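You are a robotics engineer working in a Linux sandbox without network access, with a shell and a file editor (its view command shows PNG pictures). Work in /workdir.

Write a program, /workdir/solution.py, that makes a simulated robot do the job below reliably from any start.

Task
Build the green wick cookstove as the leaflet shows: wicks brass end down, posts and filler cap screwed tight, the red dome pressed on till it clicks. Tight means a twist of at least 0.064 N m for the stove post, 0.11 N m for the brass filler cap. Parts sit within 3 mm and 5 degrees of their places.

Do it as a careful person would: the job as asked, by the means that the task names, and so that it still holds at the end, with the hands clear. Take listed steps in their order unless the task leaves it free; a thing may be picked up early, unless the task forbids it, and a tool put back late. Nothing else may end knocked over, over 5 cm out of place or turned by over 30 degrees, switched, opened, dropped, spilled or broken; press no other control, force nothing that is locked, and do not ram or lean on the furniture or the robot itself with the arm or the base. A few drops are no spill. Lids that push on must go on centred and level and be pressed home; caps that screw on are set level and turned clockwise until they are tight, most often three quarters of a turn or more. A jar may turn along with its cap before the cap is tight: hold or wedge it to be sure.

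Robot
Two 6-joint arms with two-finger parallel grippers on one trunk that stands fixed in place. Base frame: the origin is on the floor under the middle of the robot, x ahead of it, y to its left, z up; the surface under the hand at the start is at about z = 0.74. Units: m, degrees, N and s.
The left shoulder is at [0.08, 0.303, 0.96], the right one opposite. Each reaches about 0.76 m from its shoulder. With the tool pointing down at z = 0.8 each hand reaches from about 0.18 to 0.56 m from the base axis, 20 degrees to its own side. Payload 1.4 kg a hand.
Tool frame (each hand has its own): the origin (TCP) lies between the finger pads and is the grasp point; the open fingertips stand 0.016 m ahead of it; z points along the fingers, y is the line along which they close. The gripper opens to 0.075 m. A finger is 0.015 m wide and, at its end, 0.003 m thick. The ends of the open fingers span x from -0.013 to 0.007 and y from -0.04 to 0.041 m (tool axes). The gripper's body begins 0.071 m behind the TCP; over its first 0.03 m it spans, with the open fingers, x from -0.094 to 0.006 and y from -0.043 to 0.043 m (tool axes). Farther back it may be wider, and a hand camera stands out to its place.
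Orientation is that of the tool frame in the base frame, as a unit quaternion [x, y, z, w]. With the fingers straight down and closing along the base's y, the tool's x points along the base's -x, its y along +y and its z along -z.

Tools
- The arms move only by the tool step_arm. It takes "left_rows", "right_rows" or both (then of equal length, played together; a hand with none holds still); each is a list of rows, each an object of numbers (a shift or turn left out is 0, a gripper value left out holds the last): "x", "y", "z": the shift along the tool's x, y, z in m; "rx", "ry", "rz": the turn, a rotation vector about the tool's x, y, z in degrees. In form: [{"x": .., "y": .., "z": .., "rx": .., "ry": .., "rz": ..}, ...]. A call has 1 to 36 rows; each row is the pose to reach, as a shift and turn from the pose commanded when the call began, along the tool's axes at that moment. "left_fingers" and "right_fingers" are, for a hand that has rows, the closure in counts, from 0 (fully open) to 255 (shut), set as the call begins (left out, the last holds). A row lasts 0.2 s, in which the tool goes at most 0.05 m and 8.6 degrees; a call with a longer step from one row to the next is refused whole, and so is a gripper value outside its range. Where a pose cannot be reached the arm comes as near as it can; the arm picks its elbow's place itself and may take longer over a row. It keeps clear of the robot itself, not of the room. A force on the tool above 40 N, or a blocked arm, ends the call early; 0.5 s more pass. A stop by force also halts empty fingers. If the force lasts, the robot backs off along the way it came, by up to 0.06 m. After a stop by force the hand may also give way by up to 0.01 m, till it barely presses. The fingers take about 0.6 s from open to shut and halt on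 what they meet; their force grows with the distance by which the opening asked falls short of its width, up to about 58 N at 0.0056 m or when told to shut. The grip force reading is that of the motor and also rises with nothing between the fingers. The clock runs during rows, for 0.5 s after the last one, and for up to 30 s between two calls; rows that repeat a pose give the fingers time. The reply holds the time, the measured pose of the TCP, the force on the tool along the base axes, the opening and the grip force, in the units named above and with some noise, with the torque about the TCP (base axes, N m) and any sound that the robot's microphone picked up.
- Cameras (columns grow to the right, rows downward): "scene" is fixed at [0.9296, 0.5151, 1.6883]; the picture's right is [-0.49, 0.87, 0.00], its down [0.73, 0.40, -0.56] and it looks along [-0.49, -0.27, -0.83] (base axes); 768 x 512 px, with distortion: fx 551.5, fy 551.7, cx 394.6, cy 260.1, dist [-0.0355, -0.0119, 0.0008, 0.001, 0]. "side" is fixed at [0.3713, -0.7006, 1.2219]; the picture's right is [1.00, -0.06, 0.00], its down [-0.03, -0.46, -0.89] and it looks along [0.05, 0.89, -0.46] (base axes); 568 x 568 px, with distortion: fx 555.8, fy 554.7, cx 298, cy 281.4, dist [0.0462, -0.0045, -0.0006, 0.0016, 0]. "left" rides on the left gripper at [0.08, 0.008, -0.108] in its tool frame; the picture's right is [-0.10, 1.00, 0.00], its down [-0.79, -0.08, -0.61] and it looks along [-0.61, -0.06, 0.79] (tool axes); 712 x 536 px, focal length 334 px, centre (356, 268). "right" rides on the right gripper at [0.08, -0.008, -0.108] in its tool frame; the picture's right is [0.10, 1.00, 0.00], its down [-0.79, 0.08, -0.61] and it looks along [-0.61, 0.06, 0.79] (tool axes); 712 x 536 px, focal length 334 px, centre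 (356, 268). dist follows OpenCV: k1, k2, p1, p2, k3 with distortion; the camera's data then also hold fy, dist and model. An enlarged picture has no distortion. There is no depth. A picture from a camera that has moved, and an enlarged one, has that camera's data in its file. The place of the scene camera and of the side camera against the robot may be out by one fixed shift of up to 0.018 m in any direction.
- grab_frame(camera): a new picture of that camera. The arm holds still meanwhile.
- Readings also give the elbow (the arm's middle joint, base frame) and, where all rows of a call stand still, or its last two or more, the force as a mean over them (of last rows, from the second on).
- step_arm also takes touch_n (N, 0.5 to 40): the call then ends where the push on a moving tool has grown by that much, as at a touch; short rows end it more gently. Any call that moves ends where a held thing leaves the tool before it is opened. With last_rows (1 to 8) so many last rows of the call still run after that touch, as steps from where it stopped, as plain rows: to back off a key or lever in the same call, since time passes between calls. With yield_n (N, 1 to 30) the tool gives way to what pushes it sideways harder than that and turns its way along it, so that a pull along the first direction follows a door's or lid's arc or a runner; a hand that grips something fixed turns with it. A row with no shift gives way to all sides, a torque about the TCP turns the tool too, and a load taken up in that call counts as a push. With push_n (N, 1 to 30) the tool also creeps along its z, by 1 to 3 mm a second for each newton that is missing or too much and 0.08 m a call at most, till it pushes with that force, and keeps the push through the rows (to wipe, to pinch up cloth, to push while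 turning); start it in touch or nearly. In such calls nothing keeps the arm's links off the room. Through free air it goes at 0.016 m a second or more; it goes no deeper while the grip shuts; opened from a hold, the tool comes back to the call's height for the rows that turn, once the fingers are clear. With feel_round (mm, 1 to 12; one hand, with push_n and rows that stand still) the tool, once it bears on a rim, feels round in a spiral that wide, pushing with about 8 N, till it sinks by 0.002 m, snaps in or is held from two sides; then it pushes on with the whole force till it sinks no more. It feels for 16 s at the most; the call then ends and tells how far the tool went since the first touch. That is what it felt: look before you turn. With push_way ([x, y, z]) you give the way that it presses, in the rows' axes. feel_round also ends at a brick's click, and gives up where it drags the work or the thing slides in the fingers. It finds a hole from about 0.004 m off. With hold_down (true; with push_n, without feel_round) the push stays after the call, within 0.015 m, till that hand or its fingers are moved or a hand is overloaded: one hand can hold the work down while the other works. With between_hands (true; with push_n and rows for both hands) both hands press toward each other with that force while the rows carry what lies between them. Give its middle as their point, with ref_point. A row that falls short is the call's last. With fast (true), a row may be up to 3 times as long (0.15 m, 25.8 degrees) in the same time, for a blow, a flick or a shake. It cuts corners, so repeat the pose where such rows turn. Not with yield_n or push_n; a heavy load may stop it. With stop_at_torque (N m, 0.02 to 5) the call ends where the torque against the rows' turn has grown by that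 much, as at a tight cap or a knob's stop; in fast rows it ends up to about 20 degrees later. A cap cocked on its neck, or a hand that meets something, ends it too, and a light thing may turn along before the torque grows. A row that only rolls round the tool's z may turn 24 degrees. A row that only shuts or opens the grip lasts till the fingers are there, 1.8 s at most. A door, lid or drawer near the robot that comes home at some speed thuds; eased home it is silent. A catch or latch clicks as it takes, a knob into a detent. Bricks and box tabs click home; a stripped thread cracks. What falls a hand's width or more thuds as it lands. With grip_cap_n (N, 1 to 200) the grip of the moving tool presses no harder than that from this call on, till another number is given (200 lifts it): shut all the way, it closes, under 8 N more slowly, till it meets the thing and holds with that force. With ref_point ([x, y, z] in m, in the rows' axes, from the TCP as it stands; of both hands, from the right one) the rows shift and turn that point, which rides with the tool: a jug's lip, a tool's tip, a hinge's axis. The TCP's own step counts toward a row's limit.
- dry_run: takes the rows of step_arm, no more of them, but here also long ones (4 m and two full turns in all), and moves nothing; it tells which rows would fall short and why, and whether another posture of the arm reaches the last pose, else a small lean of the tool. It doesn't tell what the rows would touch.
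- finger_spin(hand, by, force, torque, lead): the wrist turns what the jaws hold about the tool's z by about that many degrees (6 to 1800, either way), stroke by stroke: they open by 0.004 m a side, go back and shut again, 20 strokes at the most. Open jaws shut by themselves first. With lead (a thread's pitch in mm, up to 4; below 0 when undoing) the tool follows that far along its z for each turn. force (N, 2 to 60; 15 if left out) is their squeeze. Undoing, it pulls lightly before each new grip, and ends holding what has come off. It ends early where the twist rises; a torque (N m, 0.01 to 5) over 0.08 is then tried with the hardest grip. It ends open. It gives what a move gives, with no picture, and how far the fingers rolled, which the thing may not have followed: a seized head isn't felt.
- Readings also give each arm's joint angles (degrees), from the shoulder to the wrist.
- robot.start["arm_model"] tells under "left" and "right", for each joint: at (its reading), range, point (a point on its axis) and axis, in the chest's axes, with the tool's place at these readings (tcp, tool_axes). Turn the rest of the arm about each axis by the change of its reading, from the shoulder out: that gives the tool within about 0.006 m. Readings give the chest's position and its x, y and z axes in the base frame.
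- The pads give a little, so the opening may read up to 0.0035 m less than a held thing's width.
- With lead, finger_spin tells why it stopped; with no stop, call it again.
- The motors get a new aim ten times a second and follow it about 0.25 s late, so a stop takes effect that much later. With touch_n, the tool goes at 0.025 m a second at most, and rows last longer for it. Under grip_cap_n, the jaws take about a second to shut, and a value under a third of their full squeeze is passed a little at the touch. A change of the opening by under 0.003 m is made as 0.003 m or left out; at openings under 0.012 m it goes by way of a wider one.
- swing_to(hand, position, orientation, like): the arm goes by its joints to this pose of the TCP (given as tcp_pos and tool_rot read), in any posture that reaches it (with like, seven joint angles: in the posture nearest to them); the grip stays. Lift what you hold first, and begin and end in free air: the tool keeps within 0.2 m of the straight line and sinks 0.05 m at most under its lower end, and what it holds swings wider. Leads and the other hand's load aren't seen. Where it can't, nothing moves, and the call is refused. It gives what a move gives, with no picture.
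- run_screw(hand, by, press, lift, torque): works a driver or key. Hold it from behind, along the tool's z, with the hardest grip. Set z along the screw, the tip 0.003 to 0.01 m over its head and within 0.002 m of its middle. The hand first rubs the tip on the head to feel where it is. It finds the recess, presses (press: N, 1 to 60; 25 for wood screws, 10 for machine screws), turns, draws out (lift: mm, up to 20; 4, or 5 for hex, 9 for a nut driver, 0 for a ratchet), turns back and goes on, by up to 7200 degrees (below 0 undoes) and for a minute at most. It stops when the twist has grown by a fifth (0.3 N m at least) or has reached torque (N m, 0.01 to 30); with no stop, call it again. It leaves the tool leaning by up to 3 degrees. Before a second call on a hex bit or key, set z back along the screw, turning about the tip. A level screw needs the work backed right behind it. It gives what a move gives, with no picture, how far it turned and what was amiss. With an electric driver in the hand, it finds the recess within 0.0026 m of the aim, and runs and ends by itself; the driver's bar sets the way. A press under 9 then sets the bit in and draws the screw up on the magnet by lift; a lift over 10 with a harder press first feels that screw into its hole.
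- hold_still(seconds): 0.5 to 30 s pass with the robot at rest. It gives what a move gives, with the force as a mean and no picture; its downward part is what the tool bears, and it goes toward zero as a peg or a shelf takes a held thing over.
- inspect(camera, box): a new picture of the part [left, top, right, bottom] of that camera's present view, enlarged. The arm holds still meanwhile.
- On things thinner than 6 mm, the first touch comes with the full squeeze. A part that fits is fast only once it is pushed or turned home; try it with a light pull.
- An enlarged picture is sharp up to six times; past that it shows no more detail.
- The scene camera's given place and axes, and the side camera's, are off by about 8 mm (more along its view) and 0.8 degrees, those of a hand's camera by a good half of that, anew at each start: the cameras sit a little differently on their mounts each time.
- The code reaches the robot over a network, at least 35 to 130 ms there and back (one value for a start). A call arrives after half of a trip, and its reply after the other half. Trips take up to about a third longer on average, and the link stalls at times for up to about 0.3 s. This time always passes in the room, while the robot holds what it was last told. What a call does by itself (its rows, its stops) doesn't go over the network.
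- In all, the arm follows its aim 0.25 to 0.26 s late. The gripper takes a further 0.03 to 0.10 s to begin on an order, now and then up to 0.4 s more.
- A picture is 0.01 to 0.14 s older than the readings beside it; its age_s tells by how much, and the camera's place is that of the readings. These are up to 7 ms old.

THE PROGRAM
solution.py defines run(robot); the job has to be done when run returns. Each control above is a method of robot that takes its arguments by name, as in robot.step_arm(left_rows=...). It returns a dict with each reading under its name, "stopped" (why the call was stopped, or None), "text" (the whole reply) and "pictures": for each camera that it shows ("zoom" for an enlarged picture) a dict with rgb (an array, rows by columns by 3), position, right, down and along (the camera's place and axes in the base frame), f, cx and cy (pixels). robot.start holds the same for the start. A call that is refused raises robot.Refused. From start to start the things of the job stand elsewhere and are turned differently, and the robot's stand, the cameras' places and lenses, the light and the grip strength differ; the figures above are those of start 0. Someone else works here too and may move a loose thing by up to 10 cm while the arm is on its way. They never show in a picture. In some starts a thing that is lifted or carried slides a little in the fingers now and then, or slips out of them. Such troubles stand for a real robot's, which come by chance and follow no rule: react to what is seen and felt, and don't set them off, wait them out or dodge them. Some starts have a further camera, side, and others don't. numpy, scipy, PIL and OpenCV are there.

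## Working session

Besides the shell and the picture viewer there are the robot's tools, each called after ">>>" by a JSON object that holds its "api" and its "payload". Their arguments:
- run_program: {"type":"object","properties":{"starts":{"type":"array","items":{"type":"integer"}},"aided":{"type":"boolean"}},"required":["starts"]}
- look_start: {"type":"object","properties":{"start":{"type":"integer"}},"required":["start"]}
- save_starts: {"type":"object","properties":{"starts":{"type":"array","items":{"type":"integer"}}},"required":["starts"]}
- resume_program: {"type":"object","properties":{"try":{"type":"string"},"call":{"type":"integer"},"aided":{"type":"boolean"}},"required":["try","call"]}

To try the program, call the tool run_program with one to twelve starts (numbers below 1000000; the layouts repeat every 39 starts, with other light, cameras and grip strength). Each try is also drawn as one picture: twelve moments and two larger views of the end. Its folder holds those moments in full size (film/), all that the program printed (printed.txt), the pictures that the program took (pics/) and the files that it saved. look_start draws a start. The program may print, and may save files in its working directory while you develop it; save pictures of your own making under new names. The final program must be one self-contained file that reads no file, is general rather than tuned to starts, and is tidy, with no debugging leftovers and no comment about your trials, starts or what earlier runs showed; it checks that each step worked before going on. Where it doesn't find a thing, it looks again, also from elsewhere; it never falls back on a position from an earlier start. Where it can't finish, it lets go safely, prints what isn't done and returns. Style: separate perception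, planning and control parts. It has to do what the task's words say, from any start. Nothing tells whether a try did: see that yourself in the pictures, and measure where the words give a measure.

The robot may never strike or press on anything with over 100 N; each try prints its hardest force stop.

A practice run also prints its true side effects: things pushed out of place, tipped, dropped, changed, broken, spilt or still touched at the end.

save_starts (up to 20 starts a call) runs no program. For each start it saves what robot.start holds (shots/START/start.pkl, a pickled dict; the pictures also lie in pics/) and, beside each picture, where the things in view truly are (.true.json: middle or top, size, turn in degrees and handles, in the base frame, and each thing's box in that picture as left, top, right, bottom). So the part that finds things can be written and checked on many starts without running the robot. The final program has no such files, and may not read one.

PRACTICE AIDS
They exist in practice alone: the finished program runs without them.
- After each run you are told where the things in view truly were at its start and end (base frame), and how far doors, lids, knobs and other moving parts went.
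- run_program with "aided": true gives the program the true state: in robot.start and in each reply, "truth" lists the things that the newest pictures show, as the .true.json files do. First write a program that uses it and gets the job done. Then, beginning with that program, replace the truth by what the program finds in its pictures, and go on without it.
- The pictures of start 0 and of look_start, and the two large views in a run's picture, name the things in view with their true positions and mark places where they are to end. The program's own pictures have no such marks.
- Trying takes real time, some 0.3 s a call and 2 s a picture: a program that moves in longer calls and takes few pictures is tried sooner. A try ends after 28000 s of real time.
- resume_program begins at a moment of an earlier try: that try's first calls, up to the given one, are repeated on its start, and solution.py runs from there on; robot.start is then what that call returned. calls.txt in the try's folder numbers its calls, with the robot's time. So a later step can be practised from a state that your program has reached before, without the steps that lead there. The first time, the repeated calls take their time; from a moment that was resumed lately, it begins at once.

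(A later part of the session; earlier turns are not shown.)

```bash
cd /workdir; cat src/head.py src/kin.py src/shapes.py src/parts.py
```

```text
import numpy as np
from scipy.spatial.transform import Rotation

UP = np.array([0.0, 0.0, 1.0])
CAMERA, CAMERA_PITCH = np.array([0.0798, 0.0, -0.1077]), 37.73


def unit(v):
    v = np.asarray(v, float)
    return v / np.linalg.norm(v)


def rot(vector):
    """Rotation matrix of a rotation vector in radians."""
    x, y, z = vector
    angle = np.sqrt(x * x + y * y + z * z)
    k = np.array([[0.0, -z, y], [z, 0.0, -x], [-y, x, 0.0]])
    if angle < 1e-9:
        return np.eye(3) + k
    return np.eye(3) + np.sin(angle) / angle * k + (1 - np.cos(angle)) / angle ** 2 * (k @ k)


def rotvec(matrix):
    return Rotation.from_matrix(matrix).as_rotvec()


def rot_z(degrees):
    return rot([0, 0, np.radians(degrees)])


def pose(position=(0, 0, 0), axes=None):
    t = np.eye(4)
    t[:3, 3] = position
    if axes is not None:
        t[:3, :3] = axes
    return t


def inv(t):
    return pose(-t[:3, :3].T @ t[:3, 3], t[:3, :3].T)


def apply(t, points):
    return np.asarray(points, float) @ t[:3, :3].T + t[:3, 3]


def blend(a, b, share):
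    return pose(a[:3, 3] + share * (b[:3, 3] - a[:3, 3]), a[:3, :3] @ rot(share * rotvec(a[:3, :3].T @ b[:3, :3])))


def raised(t, height):
    return pose(height * UP) @ t


def bearing(vector):
    return np.degrees(np.arctan2(vector[1], vector[0]))


def wrap(degrees):
    return (degrees + 180.0) % 360.0 - 180.0


def tool_axes(heading, lean):
    """Jaws level, fingers leaning from straight down toward the compass heading (degrees)."""
    s, c = np.sin(np.radians(lean)), np.cos(np.radians(lean))
    return rot_z(heading) @ np.array([[-c, 0, s], [0, 1, 0], [-s, 0, -c]])


class Kinematics:
    """One arm. Angles in degrees: swing, shoulder, elbow, wrist pitch, wrist yaw, roll."""
    UPPER, FORE, FORE_SIDE, WRIST, HAND, CRANK, SHOULDER = 0.264, 0.245, 0.06, 0.074, 0.1663, 0.044, 0.02
    LOW = np.array([-148.0, -88.0, 2.0, -88.0, -88.0, -118.0])
    HIGH = np.array([148.0, 118.0, 175.0, 88.0, 88.0, 118.0])

    def __init__(self, side):
        self.sign = 1.0 if side == 'left' else -1.0
        self.base = np.array([0.06, 0.3 * self.sign, 0.96])

    def camera_mount(self):
        axes = rot_z(5.59 * self.sign) @ rot([0, -np.radians(CAMERA_PITCH), 0]) @ rot_z(90)
        return pose(CAMERA + (0, 0.0078 * self.sign, 0), axes)

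    def from_readings(self, a):
        return np.array([-self.sign * a[0], a[1], a[3], a[4], self.sign * (a[5] - 90.0), self.sign * a[6]])

    def frames(self, q):
        """Points and axes of the six joints, and the tool's pose."""
        q = np.radians(q)
        r = rot([0, 0, q[0]])
        points, axes = [self.base], [UP]
        p = self.base + r @ [self.SHOULDER, 0, 0]
        for angle, link in ((q[1], (0, 0, self.UPPER)), (q[2], (-self.FORE_SIDE, 0, self.FORE)), (q[3], (0, 0, self.WRIST))):
            points.append(p)
            axes.append(r[:, 1])
            r = r @ rot([0, angle, 0])
            p = p + r @ link
        points.append(p)
        axes.append(-r[:, 0])
        r = r @ rot([-q[4], 0, 0])
        points.append(p)
        axes.append(-r[:, 2])
        r = r @ rot([0, 0, -q[5]])
        return np.array(points), np.array(axes), pose(p + r @ [self.CRANK, 0, self.HAND], r)

    def forward(self, q):
        return self.frames(q)[2]

    def inverse(self, t):
        """Joint angles for a tool pose, and the slack left in the arm's stretch (m, below 0: out of reach)."""
        r = t[:3, :3]
        w = t[:3, 3] - r @ [self.CRANK, 0, self.HAND] - self.base
        swing = np.arctan2(w[1], w[0])
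        r = rot([0, 0, -swing]) @ r
        yaw = np.arcsin(np.clip(r[1, 2], -1, 1))
        pitch = np.arctan2(r[0, 2], r[2, 2]) % (2 * np.pi)
        rest = (rot([0, pitch, 0]) @ rot([-yaw, 0, 0])).T @ r
        roll = -np.arctan2(rest[1, 0], rest[0, 0])
        out = np.hypot(w[0], w[1]) - self.SHOULDER - self.WRIST * np.sin(pitch)
        high = w[2] - self.WRIST * np.cos(pitch)
        fore, span = np.hypot(self.FORE, self.FORE_SIDE), np.hypot(out, high)
        bend = np.arccos(np.clip((span ** 2 - self.UPPER ** 2 - fore ** 2) / (2 * self.UPPER * fore), -1, 1))
        shoulder = np.arctan2(out, high) - np.arctan2(fore * np.sin(bend), self.UPPER + fore * np.cos(bend))
        elbow = bend + np.arctan2(self.FORE_SIDE, self.FORE)
        return np.degrees([swing, shoulder, elbow, pitch - shoulder - elbow, yaw, roll]), self.UPPER + fore - span
from kin import *
from scipy.spatial import ConvexHull
from copy import copy

MM = 1e-3

# How the colour (r, g, b) steps when going from outside a thing's outline into it.
ANY, DARK, GREEN, WHITE, BRASS, RED = ((0, 0, 0), (-1, -1, -1), (-1, 1, 0), (0, 0, 1), (1, 0.3, -1.3), (1, -1, 0))


class Edges:
    """Points on edges, with the edge's direction, the way out of the thing, a weight and a colour step."""
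    FIELDS = ('point', 'along', 'out', 'weight', 'step')

    def __init__(self, point, along, out, weight, step):
        n = len(point)
        self.point = np.reshape(point, (n, 3))
        self.along, self.out, self.step = (np.broadcast_to(np.asarray(v, float), (n, 3)) for v in (along, out, step))
        self.weight = np.broadcast_to(np.asarray(weight, float), (n,))

    def __getitem__(self, keep):
        return Edges(*(getattr(self, f)[keep] for f in self.FIELDS))

    def __len__(self):
        return len(self.point)

    def moved(self, t):
        r = t[:3, :3].T
        return Edges(apply(t, self.point), self.along @ r, self.out @ r, self.weight, self.step)

    @classmethod
    def join(cls, many):
        many = list(many) or [Edges(np.zeros((0, 3)), UP, UP, 0, ANY)]
        return cls(*(np.concatenate([getattr(e, f) for e in many]) for f in cls.FIELDS))


def line_edges(a, b, out, weight, step, gap):
    n = int(np.linalg.norm(b - a) / gap)
    share = ((np.arange(n) + 0.5) / max(n, 1))[:, None]
    return Edges(a + share * (b - a), unit(b - a), out, weight, step)


class Lathe:
    """A solid turned about an upright axis. The profile holds (radius, height, weight of that edge) in mm and
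    runs with the solid on its left. A weight below 0 counts only where the edge is part of the outline."""

    def __init__(self, profile, step=ANY, at=(0, 0), sides=1.0, solid=True):
        profile = np.array(profile, float)
        self.rz, self.weight = profile[:, :2] * MM, profile[:, 2]
        self.at, self.step, self.sides, self.solid = np.array([at[0], at[1], 0.0]) * MM, np.array(step, float), sides, solid
        run = np.diff(self.rz, axis=0)
        self.normal = np.c_[run[:, 1], -run[:, 0]] / np.linalg.norm(run, axis=1)[:, None]
        self.level = np.sum(self.normal * self.rz[:-1], axis=1)

    def shifted(self, shift):
        other = copy(self)
        other.at = self.at + np.asarray(shift) * MM
        return other

    def edges(self, eye, gap):
        e = eye - self.at
        found = []
        for i, ((r, z), weight) in enumerate(zip(self.rz, self.weight)):
            if weight == 0 or r == 0:
                continue
            n = int(np.clip(2 * np.pi * r / gap, 10, 160))
            a = (np.arange(n) + 0.5) * 2 * np.pi / n
            radial = np.c_[np.cos(a), np.sin(a), np.zeros(n)]
            pair = [(i - 1) % len(self.normal), i % len(self.normal)]
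            facing = [self.normal[k, 0] * (radial @ e) + self.normal[k, 1] * e[2] > self.level[k] for k in pair]
            outline = facing[0] != facing[1]
            out = self.normal[pair].sum(axis=0)
            ring = Edges(self.at + r * radial + z * UP, radial[:, [1, 0, 2]] * [-1, 1, 0], out[0] * radial + out[1] * UP,
                         abs(weight), outline[:, None] * self.step)
            found.append(ring[outline | (facing[0] & (weight > 0))])
        for k, (nr, nz) in enumerate(self.normal):
            cosine = (self.level[k] - nz * e[2]) / (nr * np.hypot(e[0], e[1]) + 1e-12)
            if self.sides and nr > 0.5 and abs(cosine) < 1:
                for a in np.arctan2(e[1], e[0]) + np.arccos(cosine) * np.array([-1, 1]):
                    radial = np.array([np.cos(a), np.sin(a), 0.0])
                    ends = [self.at + r * radial + z * UP for r, z in self.rz[k:k + 2]]
                    found.append(line_edges(*ends, nr * radial + nz * UP, self.sides, self.step, gap))
        return found

    def hides(self, eye, points):
        hidden = np.zeros(len(points), bool)
        if not self.solid:
            return hidden
        p = points - self.at
        d = eye - points
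        d = d / np.linalg.norm(d, axis=1)[:, None]
        aa, bb, cc = d[:, 0] ** 2 + d[:, 1] ** 2, p[:, 0] * d[:, 0] + p[:, 1] * d[:, 1], p[:, 0] ** 2 + p[:, 1] ** 2
        near = np.flatnonzero(cc - np.minimum(bb, 0) ** 2 / (aa + 1e-12) < (self.rz[:, 0].max() + 1e-6) ** 2)
        if len(near) == 0:
            return hidden
        aa, bb, cc, pz, dz = (v[near, None] for v in (aa, bb, cc, p[:, 2], d[:, 2]))
        nr, nz = self.normal.T
        k0, k1 = self.level - nz * pz, nz * dz
        a, b, c = nr ** 2 * aa - k1 ** 2, nr ** 2 * bb + k0 * k1, nr ** 2 * cc - k0 ** 2
        spread = np.where(nr == 0, 0.0, b * b - a * c)
        run = np.diff(self.rz, axis=0)
        for sign in (-1, 1):
            t = (-b + sign * np.sqrt(np.abs(spread))) / (a + 1e-18)
            dr, dh = np.sqrt(np.abs(aa * t * t + 2 * bb * t + cc)) - self.rz[:-1, 0], pz + t * dz - self.rz[:-1, 1]
            share = (dr * run[:, 0] + dh * run[:, 1]) / np.sum(run ** 2, axis=1)
            hit = (spread >= 0) & (t > 0.7 * MM) & (share >= 0) & (share <= 1) & (np.abs(dr * nr + dh * nz) < 1e-5)
            hidden[near] |= hit.any(axis=1)
        return hidden


class Spot(Lathe):
    """A flat round patch, such as the mouth of a hole, whose colour steps all round."""

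    def __init__(self, radius, height, step, at=(0, 0), weight=1.0):
        super().__init__([(radius, height - 0.1, 0), (radius, height, weight), (0, height, 0)], step, at, 0, False)

    def edges(self, eye, gap):
        return [Edges(e.point, e.along, (e.point - self.at) * [1, 1, 0], e.weight, self.step) for e in super().edges(eye, gap)]


class Hull:
    """A convex solid given by its corners in mm."""

    def __init__(self, corners, step=ANY, weight=1.0, crease=0.0):
        self.corners = np.array(corners, float) * MM
        self.step, self.weight, self.crease = np.array(step, float), weight, crease
        hull = ConvexHull(self.corners)
        self.planes = hull.equations
        self.lines = [(np.intersect1d(hull.simplices[i], hull.simplices[k]), i, k)
                      for i, around in enumerate(hull.neighbors) for k in around
                      if i < k and self.planes[i, :3] @ self.planes[k, :3] < 0.9999]

    def edges(self, eye, gap):
        facing = self.planes[:, :3] @ eye + self.planes[:, 3] > 0
        found = []
        for ends, i, k in self.lines:
            outline = facing[i] != facing[k]
            weight = self.weight if outline else self.crease * facing[i]
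            if weight:
                found.append(line_edges(*self.corners[ends], self.planes[i, :3] + self.planes[k, :3], weight, self.step * outline, gap))
        return found

    def hides(self, eye, points):
        d = eye - points
        rate = d / np.linalg.norm(d, axis=1)[:, None] @ self.planes[:, :3].T
        t = -(points @ self.planes[:, :3].T + self.planes[:, 3]) / np.where(rate == 0, 1e-12, rate)
        enter, leave = np.where(rate < 0, t, 0).max(axis=1), np.where(rate >= 0, t, np.inf).min(axis=1)
        return (leave > enter + 0.7 * MM) & (enter < np.linalg.norm(d, axis=1))


class Wire:
    """A chain of straight outline edges (corners in mm) that hides nothing."""

    def __init__(self, corners, out, step):
        self.corners, self.out, self.step = np.array(corners, float) * MM, np.array(out, float), step

    def edges(self, eye, gap):
        return [line_edges(a, b, self.out, 1.0, self.step, gap / 2) for a, b in zip(self.corners, self.corners[1:])]

    def hides(self, eye, points):
        return np.zeros(len(points), bool)


def box(x, y, z, turn=0.0, **style):
    return Hull([rot_z(turn) @ [a, b, c] for a in x for b in y for c in z], **style)


def polar(radius, degrees):
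    return radius * np.array([np.cos(np.radians(degrees)), np.sin(np.radians(degrees))])


def hidden_by(bodies, eye, points):
    """Which points lie behind any of the bodies, each given as (solids, pose)."""
    hidden = np.zeros(len(points), bool)
    for solids, t in bodies:
        back = inv(t)
        e, p = apply(back, eye), apply(back, points)
        for solid in solids:
            hidden |= solid.hides(e, p)
    return hidden
from shapes import *
from functools import cached_property, lru_cache

TABLE = 0.74
TUBES = [polar(36.76, 22.5 + 45 * k) for k in range(8)]
STUDS = [polar(87.9, a) for a in (-30, 90, 210)]
FINS = (30, 150, 270)
PEG, NECK = polar(92.5, 30), polar(92.5, -90)
WICK_HOLES = [(36.0 * x, 40.0 * y) for y in (-0.5, 0.5) for x in (-1.5, -0.5, 0.5, 1.5)]
POST_HOLES = [(46.0 * x, 0.0) for x in (-1, 0, 1)]


def bulk(radius, low, high, at=(0, 0), bore=-1e3, half=(0, 0), turn=0.0):
    """An upright room-taker in mm: a rounded box, a rod or a tube."""
    return np.r_[np.array([at[0], at[1], half[0], half[1], bore, radius, low, high]) * MM, np.radians(turn)]


class Model:
    """How a thing looks and what room it takes. Its origin is the middle of its foot."""

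    def __init__(self, name, body, bulks, details=()):
        self.name, self.body, self.details, self.bulks = name, body, list(details), np.array(bulks)
        self.solids = self.body + self.details
        self.height = self.bulks[:, 7].max()
        self.radius = np.max(np.hypot(*self.bulks[:, :2].T) + np.hypot(*self.bulks[:, 2:4].T) + self.bulks[:, 5])
        self.middle = UP * self.height / 2


def tank_model():
    body = [Lathe([(0, 0, 0), (112.1, 0, -0.3), (114.1, 6.8, -0.5), (114.1, 9.4, -0.5), (112.2, 9.5, 0), (112.2, 47.6, -1),
                   (108.6, 54.7, -1), (99.4, 56.3, -1), (0, 56.3, 0)], GREEN),
            Lathe([(0, 91.4, 0), (64, 91.4, 1), (64, 100.9, 1), (60.7, 100.9, 1), (60.7, 95, 0.5), (25.8, 95, 0.3),
                   (25.8, 98.7, 0.3), (21.8, 104, 1), (0, 104, 0)]),
            Lathe([(0, 56, 0), (42, 56, 0), (42, 91.4, 0), (0, 91.4, 0)], sides=0)]
    details = [Lathe([(0, 55.3, 0), (5.85, 55.3, 1), (5.85, 63.3, -1), (4.85, 64.3, -1), (0, 64.3, 0)], WHITE, PEG),
               Lathe([(0, 55.3, 0), (10.2, 55.3, 0.5), (10.2, 66.5, -1), (9.5, 67.2, -1), (0, 67.2, 0)], BRASS, NECK),
               Spot(8.2, 67.2, (-1, 0, 1), NECK),
               Hull([rot_z(135) @ [r, *(polar(13.4, a) + (0, 74.6))] for r in (121, 130.8) for a in range(0, 360, 30)], DARK, 0.7)]
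    for at in TUBES:
        details += [Lathe([(0, 95, 0), (5.96, 95, 0.7), (5.96, 100.9, 1), (0, 100.9, 0)], BRASS, at), Spot(3.9, 100.9, DARK, at)]
    details += [Lathe([(0, 55.3, 0), (2.45, 55.3, 1), (2.45, 66, -1), (1.45, 67, -1), (0, 67, 0)], WHITE, at) for at in STUDS]
    bulks = [bulk(113, 0, 56), bulk(43, 56, 95), bulk(64, 91, 101), bulk(24, 95, 104), bulk(6, 56, 64.5, PEG), bulk(10.2, 56, 67.2, NECK),
             bulk(3, 71, 78, polar(85, 135), half=(40, 0), turn=135), bulk(5, 61, 88, polar(126, 135), half=(0, 9), turn=135)]
    return Model('tank', body, bulks + [bulk(2.5, 56, 67, at) for at in STUDS], details)


def block_model(name, width, height, holes, bore):
    return Model(name, [box((-75, 75), (-width / 2, width / 2), (0, height), crease=1.0)] + [Spot(bore, height, ANY, at, 0.5) for at in holes],
                 [bulk(0, 0, height, half=(75, width / 2))])


def tube_model(name, radius, height, step=ANY):
    bore = radius - 0.5
    return Model(name, [Lathe([(bore, 0, 1), (radius, 0, 1), (radius, height, 1), (bore, height, 1), (bore, 0, 1)], step)],
                 [bulk(radius + 0.4, 0, height, bore=bore - 0.4)])


def ring_model():
    body = [Lathe([(67.9, 0, 0.5), (105, 0, 0.5), (105, 2.7, 1), (67.9, 2.7, 1), (67.9, 0, 0.5)], DARK)]
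    fin = [(71, 2.7), (102.5, 2.7), (102.5, 19.5), (98.4, 24.3), (40.3, 24.3), (40.3, 12.2)]
    details = [Lathe([(4.6, 0, 0), (8, 0, 0), (8, 2.7, 0), (4.6, 2.7, -1), (4.6, 0, 0)], DARK, at, 0, False) for at in STUDS]
    details += [Hull([rot_z(a) @ [r, y, z] for r, z in fin for y in (-2.3, 2.3)], DARK) for a in FINS]
    return Model('pot ring', body, [bulk(105, 0, 2.7, bore=68)] + [bulk(2.3, 3, 24.3, polar(71.4, a), half=(29, 0), turn=a) for a in FINS], details)


TANK = tank_model()
RING = ring_model()
WICK_BLOCK = block_model('wick block', 84, 35.8, WICK_HOLES, 4.45)
POST_BLOCK = block_model('post block', 62, 35, POST_HOLES, 7.8)
WICK = Model('wick', [Lathe([(0, 0, 0), (2.6, 0, -1), (3.66, 2, -1), (3.66, 39.7, 0.5), (0, 39.7, 0)], BRASS),
                      Lathe([(0, 39.7, 0), (3.9, 39.7, 0), (3.9, 67.7, -1), (3.07, 70, 1), (0, 70, 0)], WHITE)], [bulk(4, 0, 70)])
POST = Model('post', [Lathe([(0, 0, 0), (7, 0, 1), (7, 142, 1), (0, 142, 0)], DARK),
                      Lathe([(0, 142, 0), (3.5, 142, 0.5), (3.5, 151.5, -1), (1.5, 156, 1), (0, 156, 0)])], [bulk(7, 0, 142), bulk(3.5, 142, 156)])
INNER = tube_model('inner sleeve', 28.7, 65)
OUTER = tube_model('outer sleeve', 46.2, 80)
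SHIELD = tube_model('heat shield', 59.4, 95, GREEN)
SPREADER = Model('flame spreader', [Lathe([(0, 8, 0), (31, 8, 1), (31, 9.5, 1), (6.9, 9.5, 0.5), (6.9, 25.9, 1), (4.9, 28, 1), (0, 28, 0)])],
                 [bulk(31, 0, 9.5), bulk(7, 9.5, 28)])
CAP = Model('filler cap', [Lathe([(0, 0, 0), (14.1, 0, 1), (14.1, 14.2, -1), (13.3, 15.6, -1), (0, 15.6, 0)], BRASS)], [bulk(14.1, 0, 15.6)])
DOME = Model('red dome', [Lathe([(0, 0, 0), (10.5, 0, 1), (10.5, 16, 0.7), (6, 21.1, 0.7), (0, 21.1, 0)], RED)], [bulk(10.5, 0, 21.1)])
STOCK = {WICK_BLOCK: (WICK, WICK_HOLES), POST_BLOCK: (POST, POST_HOLES)}
HOLE_FLOOR = 8.0


def stock_solids(model):
    """The parts that stand in a full block."""
    part, holes = STOCK.get(model, (None, ()))
    return [solid.shifted((*at, HOLE_FLOOR)) for at in holes for solid in part.solids]


@lru_cache(maxsize=None)
def hand_solids(width):
    """Generous bodies of the gripper's parts, in the tool's axes, for an opening in whole mm."""
    solids = [box((-94, 6), (-50, 50), (-101, -66))]
    knee = [(8, -1, -13), (8, 8, -13), (-28, -1, -13), (-28, 5, -13)]
    for corners in ([(8, -1, 18), (8, 3, 18), (-7, -1, 18), (-7, 3, 18)], [(8, -1, -66), (8, 34, -66), (-80, -1, -66), (-80, 20, -66)]):
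        solids += [Hull([(x, side * (y + width / 2), z) for x, y, z in corners + knee]) for side in (1, -1)]
    return solids


def finger_outlines(width):
    lines = [([(7, 1.38, 15), (7, 6.56, -13.3), (7, 15.6, -35)], (0, 1, 0)),
             ([(6, 0, 16), (-5.25, 0, 16), (-15.3, 0, 6), (-35.7, 0, -25)], (0, -1, 0)),
             ([(7, 0.2, 13.2), (7, 2, 13.2)], (0, 0, 1))]
    return [Wire([(x, side * (y + width / MM / 2), z) for x, y, z in corners], np.multiply(out, (1, side, 1)), DARK)
            for corners, out in lines for side in (1, -1)]cat: src/head.py: No such file or directory
```

```bash
cd /workdir; cat src/vision.py src/belief.py src/finding.py
```

```text
from shapes import *
import cv2
from scipy.linalg import block_diag


class Picture:
    """A picture without distortion, and the camera's place as the robot gave it."""

    def __init__(self, data):
        rgb = np.asarray(data['rgb'])
        self.f, self.centre = data['f'], np.array([data['cx'], data['cy']], float)
        if 'dist' in data:
            k = np.array([[self.f, 0, data['cx'] - 0.5], [0, data.get('fy', self.f), data['cy'] - 0.5], [0, 0, 1]])
            square = k.copy()
            square[1, 1] = self.f
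            rgb = cv2.undistort(rgb, k, np.array(data['dist'], float), None, square)
        self.rgb = rgb
        self.size = np.array(rgb.shape[1::-1])
        self.smooth = cv2.GaussianBlur(rgb.astype(np.float32), (0, 0), 0.6)
        u, _, v = np.linalg.svd(np.array([data['right'], data['down'], data['along']]).T)
        self.given = pose(data['position'], u @ v)

    def pixels(self, points):
        """Where points, given in the camera's axes, show."""
        return points[..., :2] / np.maximum(points[..., 2:], 1e-3) * self.f + self.centre

    def rays(self, pixels):
        xy = (np.asarray(pixels, float) - self.centre) / self.f
        return np.concatenate([xy, np.ones(xy.shape[:-1] + (1,))], axis=-1)

    def inside(self, pixels, margin=3):
        return np.all((pixels > margin) & (pixels < self.size - margin), axis=-1)

    def sample(self, pixels, image=None):
        image = self.smooth if image is None else image
        flat = (pixels - 0.5).astype(np.float32).reshape(-1, 2)
        padded = np.concatenate([flat, np.zeros((-len(flat) % 512 + 512, 2), np.float32)]).reshape(-1, 512, 2)
        values = cv2.remap(image, padded, None, cv2.INTER_LINEAR, borderMode=cv2.BORDER_REPLICATE)
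        return values.reshape((-1,) + image.shape[2:])[:len(flat)].reshape(pixels.shape[:-1] + image.shape[2:])

    def normals(self, edges):
        """The edges' normals in the picture, pointing out of the thing."""
        at = self.pixels(edges.point)
        along, out = (self.pixels(edges.point + 1e-4 * v) - at for v in (edges.along, edges.out))
        normal = along[:, ::-1] * [1, -1] / (np.linalg.norm(along, axis=1)[:, None] + 1e-12)
        return normal * np.where(np.sum(normal * out, axis=1) < 0, -1, 1)[:, None]

    def contrast(self, edges, reach):
        """How strongly the picture steps at each whole pixel along each edge's normal."""
        at, normal = self.pixels(edges.point), self.normals(edges)
        spots = at[:, None] + np.arange(-reach - 2, reach + 3)[None, :, None] * normal[:, None]
        along = (normal[:, ::-1] * [1, -1])[:, None]
        colour = sum(self.sample(spots + k * along) for k in (-1.2, 0, 1.2)) / 3
        inward = (colour[:, :-2] - colour[:, 2:]) / 2
        grey = inward.mean(axis=2, keepdims=True)
        size = np.sqrt(np.sum(grey ** 2 + 4 * (inward - grey) ** 2, axis=2) / 3)
        wrong_way = np.sum(inward * edges.step[:, None], axis=2) < 0
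        return size * np.where(wrong_way, 0.25, 1.0) * self.inside(spots[:, 1:-1], 2)


def visible_edges(picture, solids, t, others=(), gap=6.0):
    """The edges of a thing at pose t (camera's axes) that nothing hides, in the camera's axes."""
    eye = inv(t)[:3, 3]
    edges = Edges.join(e for s in solids for e in s.edges(eye, gap * np.linalg.norm(eye) / picture.f)).moved(t)
    edges = edges[(edges.point[:, 2] > 0.02) & picture.inside(picture.pixels(edges.point))]
    return edges[~hidden_by([(solids, t)] + list(others), np.zeros(3), edges.point)]


def nudge(t, step):
    """The pose shifted and turned along its own axes."""
    return t @ pose(step[:3], rot(step[3:]))


def offset(a, b):
    """The step that nudges pose a to pose b."""
    d = inv(a) @ b
    return np.r_[d[:3, 3], rotvec(d[:3, :3])]


def spread(shift, turn):
    """Covariance of a pose from standard deviations in mm and degrees."""
    return np.diag(np.r_[np.broadcast_to(shift, 3) * MM, np.radians(np.broadcast_to(turn, 3))] ** 2)


def carry(t):
    """Matrix that turns a step of the frame t into the same step of the frame that t is given in."""
    r, (x, y, z) = t[:3, :3], t[:3, 3]
    return np.block([[r, np.array([[0, -z, y], [z, 0, -x], [-y, x, 0]]) @ r], [np.zeros((3, 3)), r]])


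def edge_rates(picture, edges, normal, t):
    """How many pixels each edge point moves along its normal for each unit of a step of the pose t."""
    p = edges.point
    push = np.c_[normal, -np.sum(normal * p[:, :2], axis=1) / p[:, 2]] * (picture.f / p[:, 2:])
    return np.c_[push @ t[:3, :3], np.cross(p - t[:3, 3], push) @ t[:3, :3]]


def edge_candidates(picture, edges, reach, count=4):
    """The offsets of the strongest steps along each normal, and how much each is to be believed."""
    c = picture.contrast(edges, reach)
    before, mid, after = c[:, :-2], c[:, 1:-1], c[:, 2:]
    peak = np.where((mid >= before) & (mid > after) & (mid > 1.5), mid, 0)
    best = np.argsort(-peak, axis=1)[:, :count]
    place = np.arange(-reach, reach + 1) + 0.5 * (before - after) / np.minimum(before - 2 * mid + after, -1e-6)
    strength = np.take_along_axis(peak, best, 1)
    return np.where(strength > 0, np.take_along_axis(place, best, 1), 0), strength ** 2 / (strength ** 2 + 5.0 ** 2)


class Fit:
    """A thing's pose in the camera's axes, what the picture alone tells of it, and how well the edges agree (0 to 1)."""

    def __init__(self, t, information=np.zeros((6, 6)), pull=np.zeros(6), score=0.0, count=0):
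        self.pose, self.information, self.pull, self.score, self.count = t, information, pull, score, count


def refine(picture, solids, start, covariance, others=(), blur=(4.0, 2.5, 1.5, 1.0, 0.7), prior=None):
    """Pulls a model's edges onto the picture's, trusting ever nearer edges only. All outlines may show a little too wide."""
    t, prior = start, start if prior is None else prior
    facet = 0.15 * MM * picture.f / np.linalg.norm(start[:3, 3])
    belief = block_diag(np.linalg.inv(covariance), (0.2 + facet / 3) ** -2)
    for width in np.hypot(blur, 0.6 * facet):
        edges = visible_edges(picture, solids, t, others)
        if len(edges) < 8:
            return Fit(start)
        place, trust = edge_candidates(picture, edges, int(np.ceil(2.5 * width)) + 1)
        rates = np.c_[edge_rates(picture, edges, picture.normals(edges), t), np.ones(len(edges))]
        share = edges.weight / (0.8 * width) ** 2 * min(1.0, 120.0 / len(edges))
        step, away = np.zeros(7), np.r_[offset(prior, t), 0]
        for _ in range(6):
            miss = place - (rates @ step)[:, None]
            near = trust * np.exp(-0.5 * (miss / width) ** 2)
            weight = near / (near.sum(axis=1, keepdims=True) + 0.15) * share[:, None]
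            normal = rates.T @ (rates * weight.sum(axis=1)[:, None])
            step = np.linalg.solve(normal + belief, rates.T @ np.sum(weight * place, axis=1) - belief @ away)
        t = nudge(t, step[:6])
    score = np.average((trust * np.exp(-0.5 * miss ** 2 / (1.2 ** 2 + facet ** 2))).max(axis=1), weights=edges.weight)
    information = normal[:6, :6] - np.outer(normal[6, :6], normal[6, :6]) / (normal[6, 6] + belief[6, 6])
    return Fit(t, information, (belief @ (away + step))[:6], score, len(edges))


def step_size(picture, spots, normal, step, stride, image=None):
    """How clearly (0 to 1) the picture steps across these spots."""
    inward = picture.sample(spots - stride * normal, image) - picture.sample(spots + stride * normal, image)
    grey = inward.mean(axis=-1, keepdims=True)
    size = np.sqrt(np.sum(grey ** 2 + 4 * (inward - grey) ** 2, axis=-1) / 3)
    size *= np.where(np.sum(inward * step, axis=-1) < 0, 0.2, 1.0) * picture.inside(spots)
    return size / (size + 15)


def slide(picture, edges, t, reach, keep=2):
    """The poses, swung about the camera by up to reach pixels, at which the model's edges lie best on the picture's."""
    edges = edges[::len(edges) // 250 + 1]
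    stride = max(1.5, reach / 24)
    grid = np.arange(-reach, reach + 0.1, stride)
    shifts = np.stack(np.meshgrid(grid, grid), axis=-1)
    at = picture.pixels(edges.point)
    soft = cv2.GaussianBlur(picture.smooth, (0, 0), 0.7 * stride)
    total = (step_size(picture, at + shifts[:, :, None], picture.normals(edges), edges.step, stride, soft) @ edges.weight).astype(np.float32)
    peaks = np.argwhere(total == cv2.dilate(total, np.ones((5, 5))))
    peaks = peaks[np.argsort(-total[tuple(peaks.T)])[:keep]]
    middle = at.mean(axis=0)
    return [pose(axes=rot(np.cross(unit(picture.rays(middle)), unit(picture.rays(middle + shifts[tuple(p)]))))) @ t for p in peaks]


def match(picture, solids, t, covariance, others=()):
    """The best fit of a model that is expected at pose t, give or take the covariance."""
    edges = visible_edges(picture, solids, t, others)
    if len(edges) < 8:
        return Fit(t)
    rates = edge_rates(picture, edges, picture.normals(edges), t)
    doubt = np.percentile(np.sqrt(np.sum(rates @ covariance * rates, axis=1)), 80)
    starts = [t] if doubt < 1.5 else slide(picture, edges, t, min(3 * doubt + 3, 140))
    widest = np.clip(doubt / 2, 2.5, 9.0)
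    blur = np.geomspace(widest, 0.7, int(np.log(widest / 0.7) / 0.42) + 1)
    return max((refine(picture, solids, start, 2 * covariance, others, blur, t) for start in starts), key=lambda fit: fit.score)


def best_turns(picture, details, t, turns, others=()):
    """The turns of a thing about its axis, best first, by how well its details lie on the picture's edges."""
    def clarity(turn):
        edges = visible_edges(picture, details, t @ pose(axes=rot_z(turn)), others, gap=3.0)
        return np.sum(edges.weight * (step_size(picture, picture.pixels(edges.point), picture.normals(edges), edges.step, 1.8) - 0.3))
    return sorted(turns, key=clarity, reverse=True)
from vision import *
from scipy.linalg import block_diag


class Frame:
    """A pose that rides on a parent frame, or stands in the base frame."""

    def __init__(self, local, parent=None):
        self.local, self.parent, self.slot = local, parent, None

    @property
    def pose(self):
        return self.local if self.parent is None else self.parent.pose @ self.local

    def twists(self, size):
        """How the frame moves in the base frame with each of the unknowns."""
        twists = np.zeros((6, size)) if self.parent is None else self.parent.twists(size)
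        twists[:, self.slot] += carry(self.pose)
        return twists

    def correct(self, step):
        self.local = nudge(self.local, step)


class Thing(Frame):
    def __init__(self, model, local, parent=None):
        super().__init__(local, parent)
        self.model = model


class Tool:
    """An arm's tool frame. The joints read wrong by a lasting error and by one that changes as they turn (degrees)."""
    LASTING = np.array([0.6, 0.6, 0.6, 2.5, 2.5, 2.5])
    PASSING = np.array([0.08, 0.12, 0.15, 0.2, 0.15, 0.15])
    MEMORY = np.array([0.5, 25.0, 30.0, 30.0, 10.0, 10.0])

    def __init__(self, kin, q):
        self.kin, self.q, self.lasting, self.passing, self.slot = kin, q, np.zeros(6), np.zeros(6), None

    @property
    def error(self):
        return self.lasting + self.passing

    @property
    def pose(self):
        return self.kin.forward(self.q + self.error)

    def twists(self, size):
        points, axes, _ = self.kin.frames(self.q + self.error)
        twists = np.zeros((6, size))
        twists[:, self.slot] = np.tile(np.radians(np.c_[np.cross(points, axes), axes].T), 2)
        return twists

    def correct(self, step):
        self.lasting, self.passing = self.lasting + step[:6], self.passing + step[6:]


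class Belief:
    """A Kalman filter over the arms' errors, the cameras' mounts and the poses of all things, standing or held."""

    def __init__(self):
        self.frames, self.covariance = [], np.zeros((0, 0))

    def enrol(self, frame, covariance):
        size = len(self.covariance)
        frame.slot = slice(size, size + len(covariance))
        self.frames.append(frame)
        self.covariance = block_diag(self.covariance, covariance)
        return frame

    def rates(self, frame, against):
        """How the frame's pose against another frame (None: the base) changes with the unknowns, in its own axes."""
        size = len(self.covariance)
        return carry(inv(frame.pose)) @ (frame.twists(size) - (0 if against is None else against.twists(size)))

    def relative(self, frame, against):
        """The frame's pose in the axes of another, and its covariance."""
        rates = self.rates(frame, against)
        return inv(against.pose) @ frame.pose, rates @ self.covariance @ rates.T

    def sight(self, camera, frame, fit, floor):
        """Takes in a picture's fit, trusting it no further than the covariance floor."""
        temper = np.linalg.inv(np.eye(6) + fit.information @ floor)
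        information, pull = temper @ fit.information, temper @ fit.pull
        total = np.zeros(len(self.covariance))
        for _ in range(3):
            rates = self.rates(frame, camera)
            miss = offset(fit.pose, inv(camera.pose) @ frame.pose) - rates @ total
            gain = self.covariance @ rates.T @ np.linalg.inv(np.eye(6) + information @ rates @ self.covariance @ rates.T)
            step = gain @ (pull - information @ miss) - total
            total += step
            for f in self.frames:
                f.correct(step[f.slot])
        self.covariance -= gain @ information @ rates @ self.covariance
        self.covariance = (self.covariance + self.covariance.T) / 2

    def moved(self, tool, q):
        """The arm's joints have turned to these readings."""
        kept = np.exp(-np.abs(q - tool.q) / tool.MEMORY)
        slot = slice(tool.slot.start + 6, tool.slot.stop)
        self.covariance[slot] *= kept[:, None]
        self.covariance[:, slot] *= kept
        self.covariance[slot, slot] += np.diag(tool.PASSING ** 2 * (1 - kept ** 2))
        tool.q, tool.passing = q, tool.passing * kept

    def loosen(self, frame, covariance):
        """The frame may have moved by that much."""
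        self.covariance[frame.slot, frame.slot] += covariance

    def attach(self, frame, parent):
        """The frame stays where it is and rides on that parent from now on."""
        rates = self.rates(frame, parent)
        self.covariance[frame.slot] = rates @ self.covariance
        self.covariance[:, frame.slot] = self.covariance @ rates.T
        frame.local, frame.parent = frame.pose if parent is None else inv(parent.pose) @ frame.pose, parent

    def reset(self, frame, local, parent, covariance):
        """Forgets all that was known of the frame."""
        self.covariance[frame.slot] = 0
        self.covariance[:, frame.slot] = 0
        self.loosen(frame, covariance)
        frame.local, frame.parent = local, parent
from belief import *
from parts import *

CELL = 2 * MM


def ramp(value, low, high):
    return np.clip((value - low) / (high - low), 0, 1)


def circle(radius, count=48):
    """Points round a circle (mm), each with the direction of its normal (degrees)."""
    return [(*polar(radius, a), a) for a in np.arange(count) * 360 / count]


def rectangle(length, width):
    return ([(x, side * width / 2, 90) for x in np.linspace(-0.45, 0.45, 14) * length for side in (-1, 1)]
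            + [(side * length / 2, y, 0) for y in np.linspace(-0.4, 0.4, 8) * width for side in (-1, 1)])


# Colours go by brightness, redness and blueness against the table's, all as logarithms.
COLOURS = {'green': lambda l, r, b: ramp(-r, 0.2, 0.4),
           'red': lambda l, r, b: ramp(r, 0.35, 0.6) * ramp(b, -0.1, 0.05),
           'brass': lambda l, r, b: ramp(-b, 0.1, 0.4) * ramp(r, -0.25, -0.1),
           'wood': lambda l, r, b: ramp(r, 0.07, 0.17) * ramp(-b, -0.1, 0.0),
           'black': lambda l, r, b: ramp(b - l, 0.3, 0.8) * ramp(r, -0.4, -0.25),
           'steel': lambda l, r, b: ramp(b, 0.03, 0.15) * ramp(r, -0.35, -0.22) * ramp(l, -0.8, -0.5),
           'dull': lambda l, r, b: ramp(-l, 0.0, 0.35) * ramp(r, -0.3, -0.15) * ramp(-b, -0.25, -0.15),
           'table': lambda l, r, b: ramp(-np.hypot(r, b), -0.16, -0.08) * ramp(-abs(l), -0.7, -0.4)}


class Mark:
    """What gives a thing away from above: a level outline at some height (mm), its colour inside and the table round it."""

    def __init__(self, height, outline, colour, inside, around, turns=(0,)):
        self.height, self.colour, self.turns = height * MM, colour, turns
        self.outline, self.inside, self.around = (np.array(points, float) for points in (outline, inside, around))


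MARKS = {TANK: Mark(52, circle(111), 'green', circle(100), circle(135)),
         SHIELD: Mark(95, circle(59.4), 'green', circle(55), circle(72)),
         OUTER: Mark(80, circle(46.2), 'dull', circle(41), circle(58)),
         INNER: Mark(65, circle(28.7), 'dull', circle(24), circle(40)),
         SPREADER: Mark(9.5, circle(31), 'steel', circle(23), circle(40)),
         CAP: Mark(13, circle(14.1, 24), 'brass', circle(10, 12), circle(26, 24)),
         DOME: Mark(13, circle(10.5, 24), 'red', circle(5, 8), circle(24, 24)),
         RING: Mark(3, circle(105) + circle(68, 32), 'black', circle(75) + circle(97), circle(118) + circle(40)),
         WICK_BLOCK: Mark(35.8, rectangle(150, 84), 'wood', rectangle(134, 68), rectangle(180, 114), range(0, 180, 4)),
         POST_BLOCK: Mark(35, rectangle(150, 62), 'wood', rectangle(134, 46), rectangle(180, 92), range(0, 180, 4))}


class View:
    """A picture with the camera's pose in the base frame and the bodies, in the camera's axes, that ride in front of it."""

    def __init__(self, picture, camera, screens=(), frame=None):
        self.picture, self.camera, self.screens, self.frame = picture, camera, list(screens), frame
        self.mask = np.ones(picture.rgb.shape[:2], np.float32)
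        for solids, t in self.screens:
            for corners in (apply(t, s.corners) for s in solids):
                cv2.fillConvexPoly(self.mask, cv2.convexHull(np.clip(picture.pixels(corners), -3e4, 3e4).astype(np.int32)), 0.0)

    def look_down(self, xs, ys, height):
        """The picture laid onto a level plane, and where it shows that plane."""
        x, y = np.meshgrid(xs, ys)
        points = apply(inv(self.camera), np.stack([x, y, np.full_like(x, TABLE + height)], axis=-1))
        pixels = self.picture.pixels(points)
        seen = self.picture.inside(pixels) * (points[..., 2] > 0.03) * self.picture.sample(pixels, self.mask)
        return self.picture.sample(pixels), seen.astype(np.float32)

    @cached_property
    def table_colour(self):
        image, seen = self.look_down(np.arange(0.3, 0.85, 0.005), np.arange(-0.45, 0.7, 0.005), 0)
        logs = np.log(image[seen > 0.5] + 8)
        hue = np.c_[logs[:, 0] - logs[:, 1], logs[:, 2] - logs[:, 1]]
        weight = (hue[:, 0] > -0.05) * (hue[:, 0] < 0.35) * (hue[:, 1] < -0.12) * ramp(logs[:, 1], 4.0, 4.5) + 1e-6
        middle = np.array([0.12, -0.3])
        for width in (0.15, 0.08, 0.05, 0.04):
            near = weight * np.exp(-0.5 * np.sum((hue - middle) ** 2, axis=1) / width ** 2) + 1e-12
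            middle = near @ hue / near.sum()
        return near @ logs / near.sum()

    def colour(self, name, rgb):
        logs = np.log(rgb + 8) - self.table_colour
        return COLOURS[name](logs.mean(axis=-1), logs[..., 0] - logs[..., 1], logs[..., 2] - logs[..., 1]).astype(np.float32)


def propose(view, mark, low, high, keep=5):
    """The likeliest places (likeness, pose) of a thing standing on the table between the corners low and high."""
    pad = int(np.abs(mark.around[:, :2]).max() * 1.45 * MM / CELL)
    xs, ys = (np.arange(a - pad * CELL, b + pad * CELL, CELL) for a, b in zip(low, high))
    image, seen = view.look_down(xs, ys, mark.height)
    logs = np.log(image + 12)
    slope_x, slope_y = (cv2.Sobel(logs, cv2.CV_32F, *order, scale=1 / 8) for order in ((1, 0), (0, 1)))
    steps = []
    for a in np.radians(np.arange(0, 180, 15)):
        across, along = (np.linalg.norm(u * slope_x + v * slope_y, axis=2) for u, v in ((np.cos(a), np.sin(a)), (-np.sin(a), np.cos(a))))
        size = np.maximum(across - along, 0).astype(np.float32)
        steps.append(cv2.dilate(size / (size + 0.06) * seen, np.ones((3, 3))) + 0.25 * (1 - seen))
    inside, around = (view.colour(name, image) * seen + 0.3 * (1 - seen) for name in (mark.colour, 'table'))

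    def gather(points, turn, layer):
        cells = np.round(points[:, :2] @ rot_z(turn)[:2, :2].T * MM / CELL).astype(int) + pad
        return sum(layer(normal + turn)[j:j + len(ys) - 2 * pad, i:i + len(xs) - 2 * pad] for (i, j), normal in zip(cells, points[:, 2])) / len(points)

    best, best_turn = 0, 0
    for turn in mark.turns:
        likeness = (gather(mark.outline, turn, lambda a: steps[round(a / 15) % 12]) * (0.15 + gather(mark.inside, turn, lambda a: inside))
                    * (0.15 + np.minimum(gather(mark.around, turn, lambda a: around), 0.55)))
        best, best_turn = np.maximum(best, likeness), np.where(likeness > best, turn, best_turn)
    peaks = np.argwhere(best == cv2.dilate(best, np.ones((13, 13))))
    peaks = peaks[np.argsort(-best[tuple(peaks.T)])[:keep]]
    return [(best[j, i], pose([xs[i + pad], ys[j + pad], TABLE], rot_z(best_turn[j, i]))) for j, i in peaks]
```

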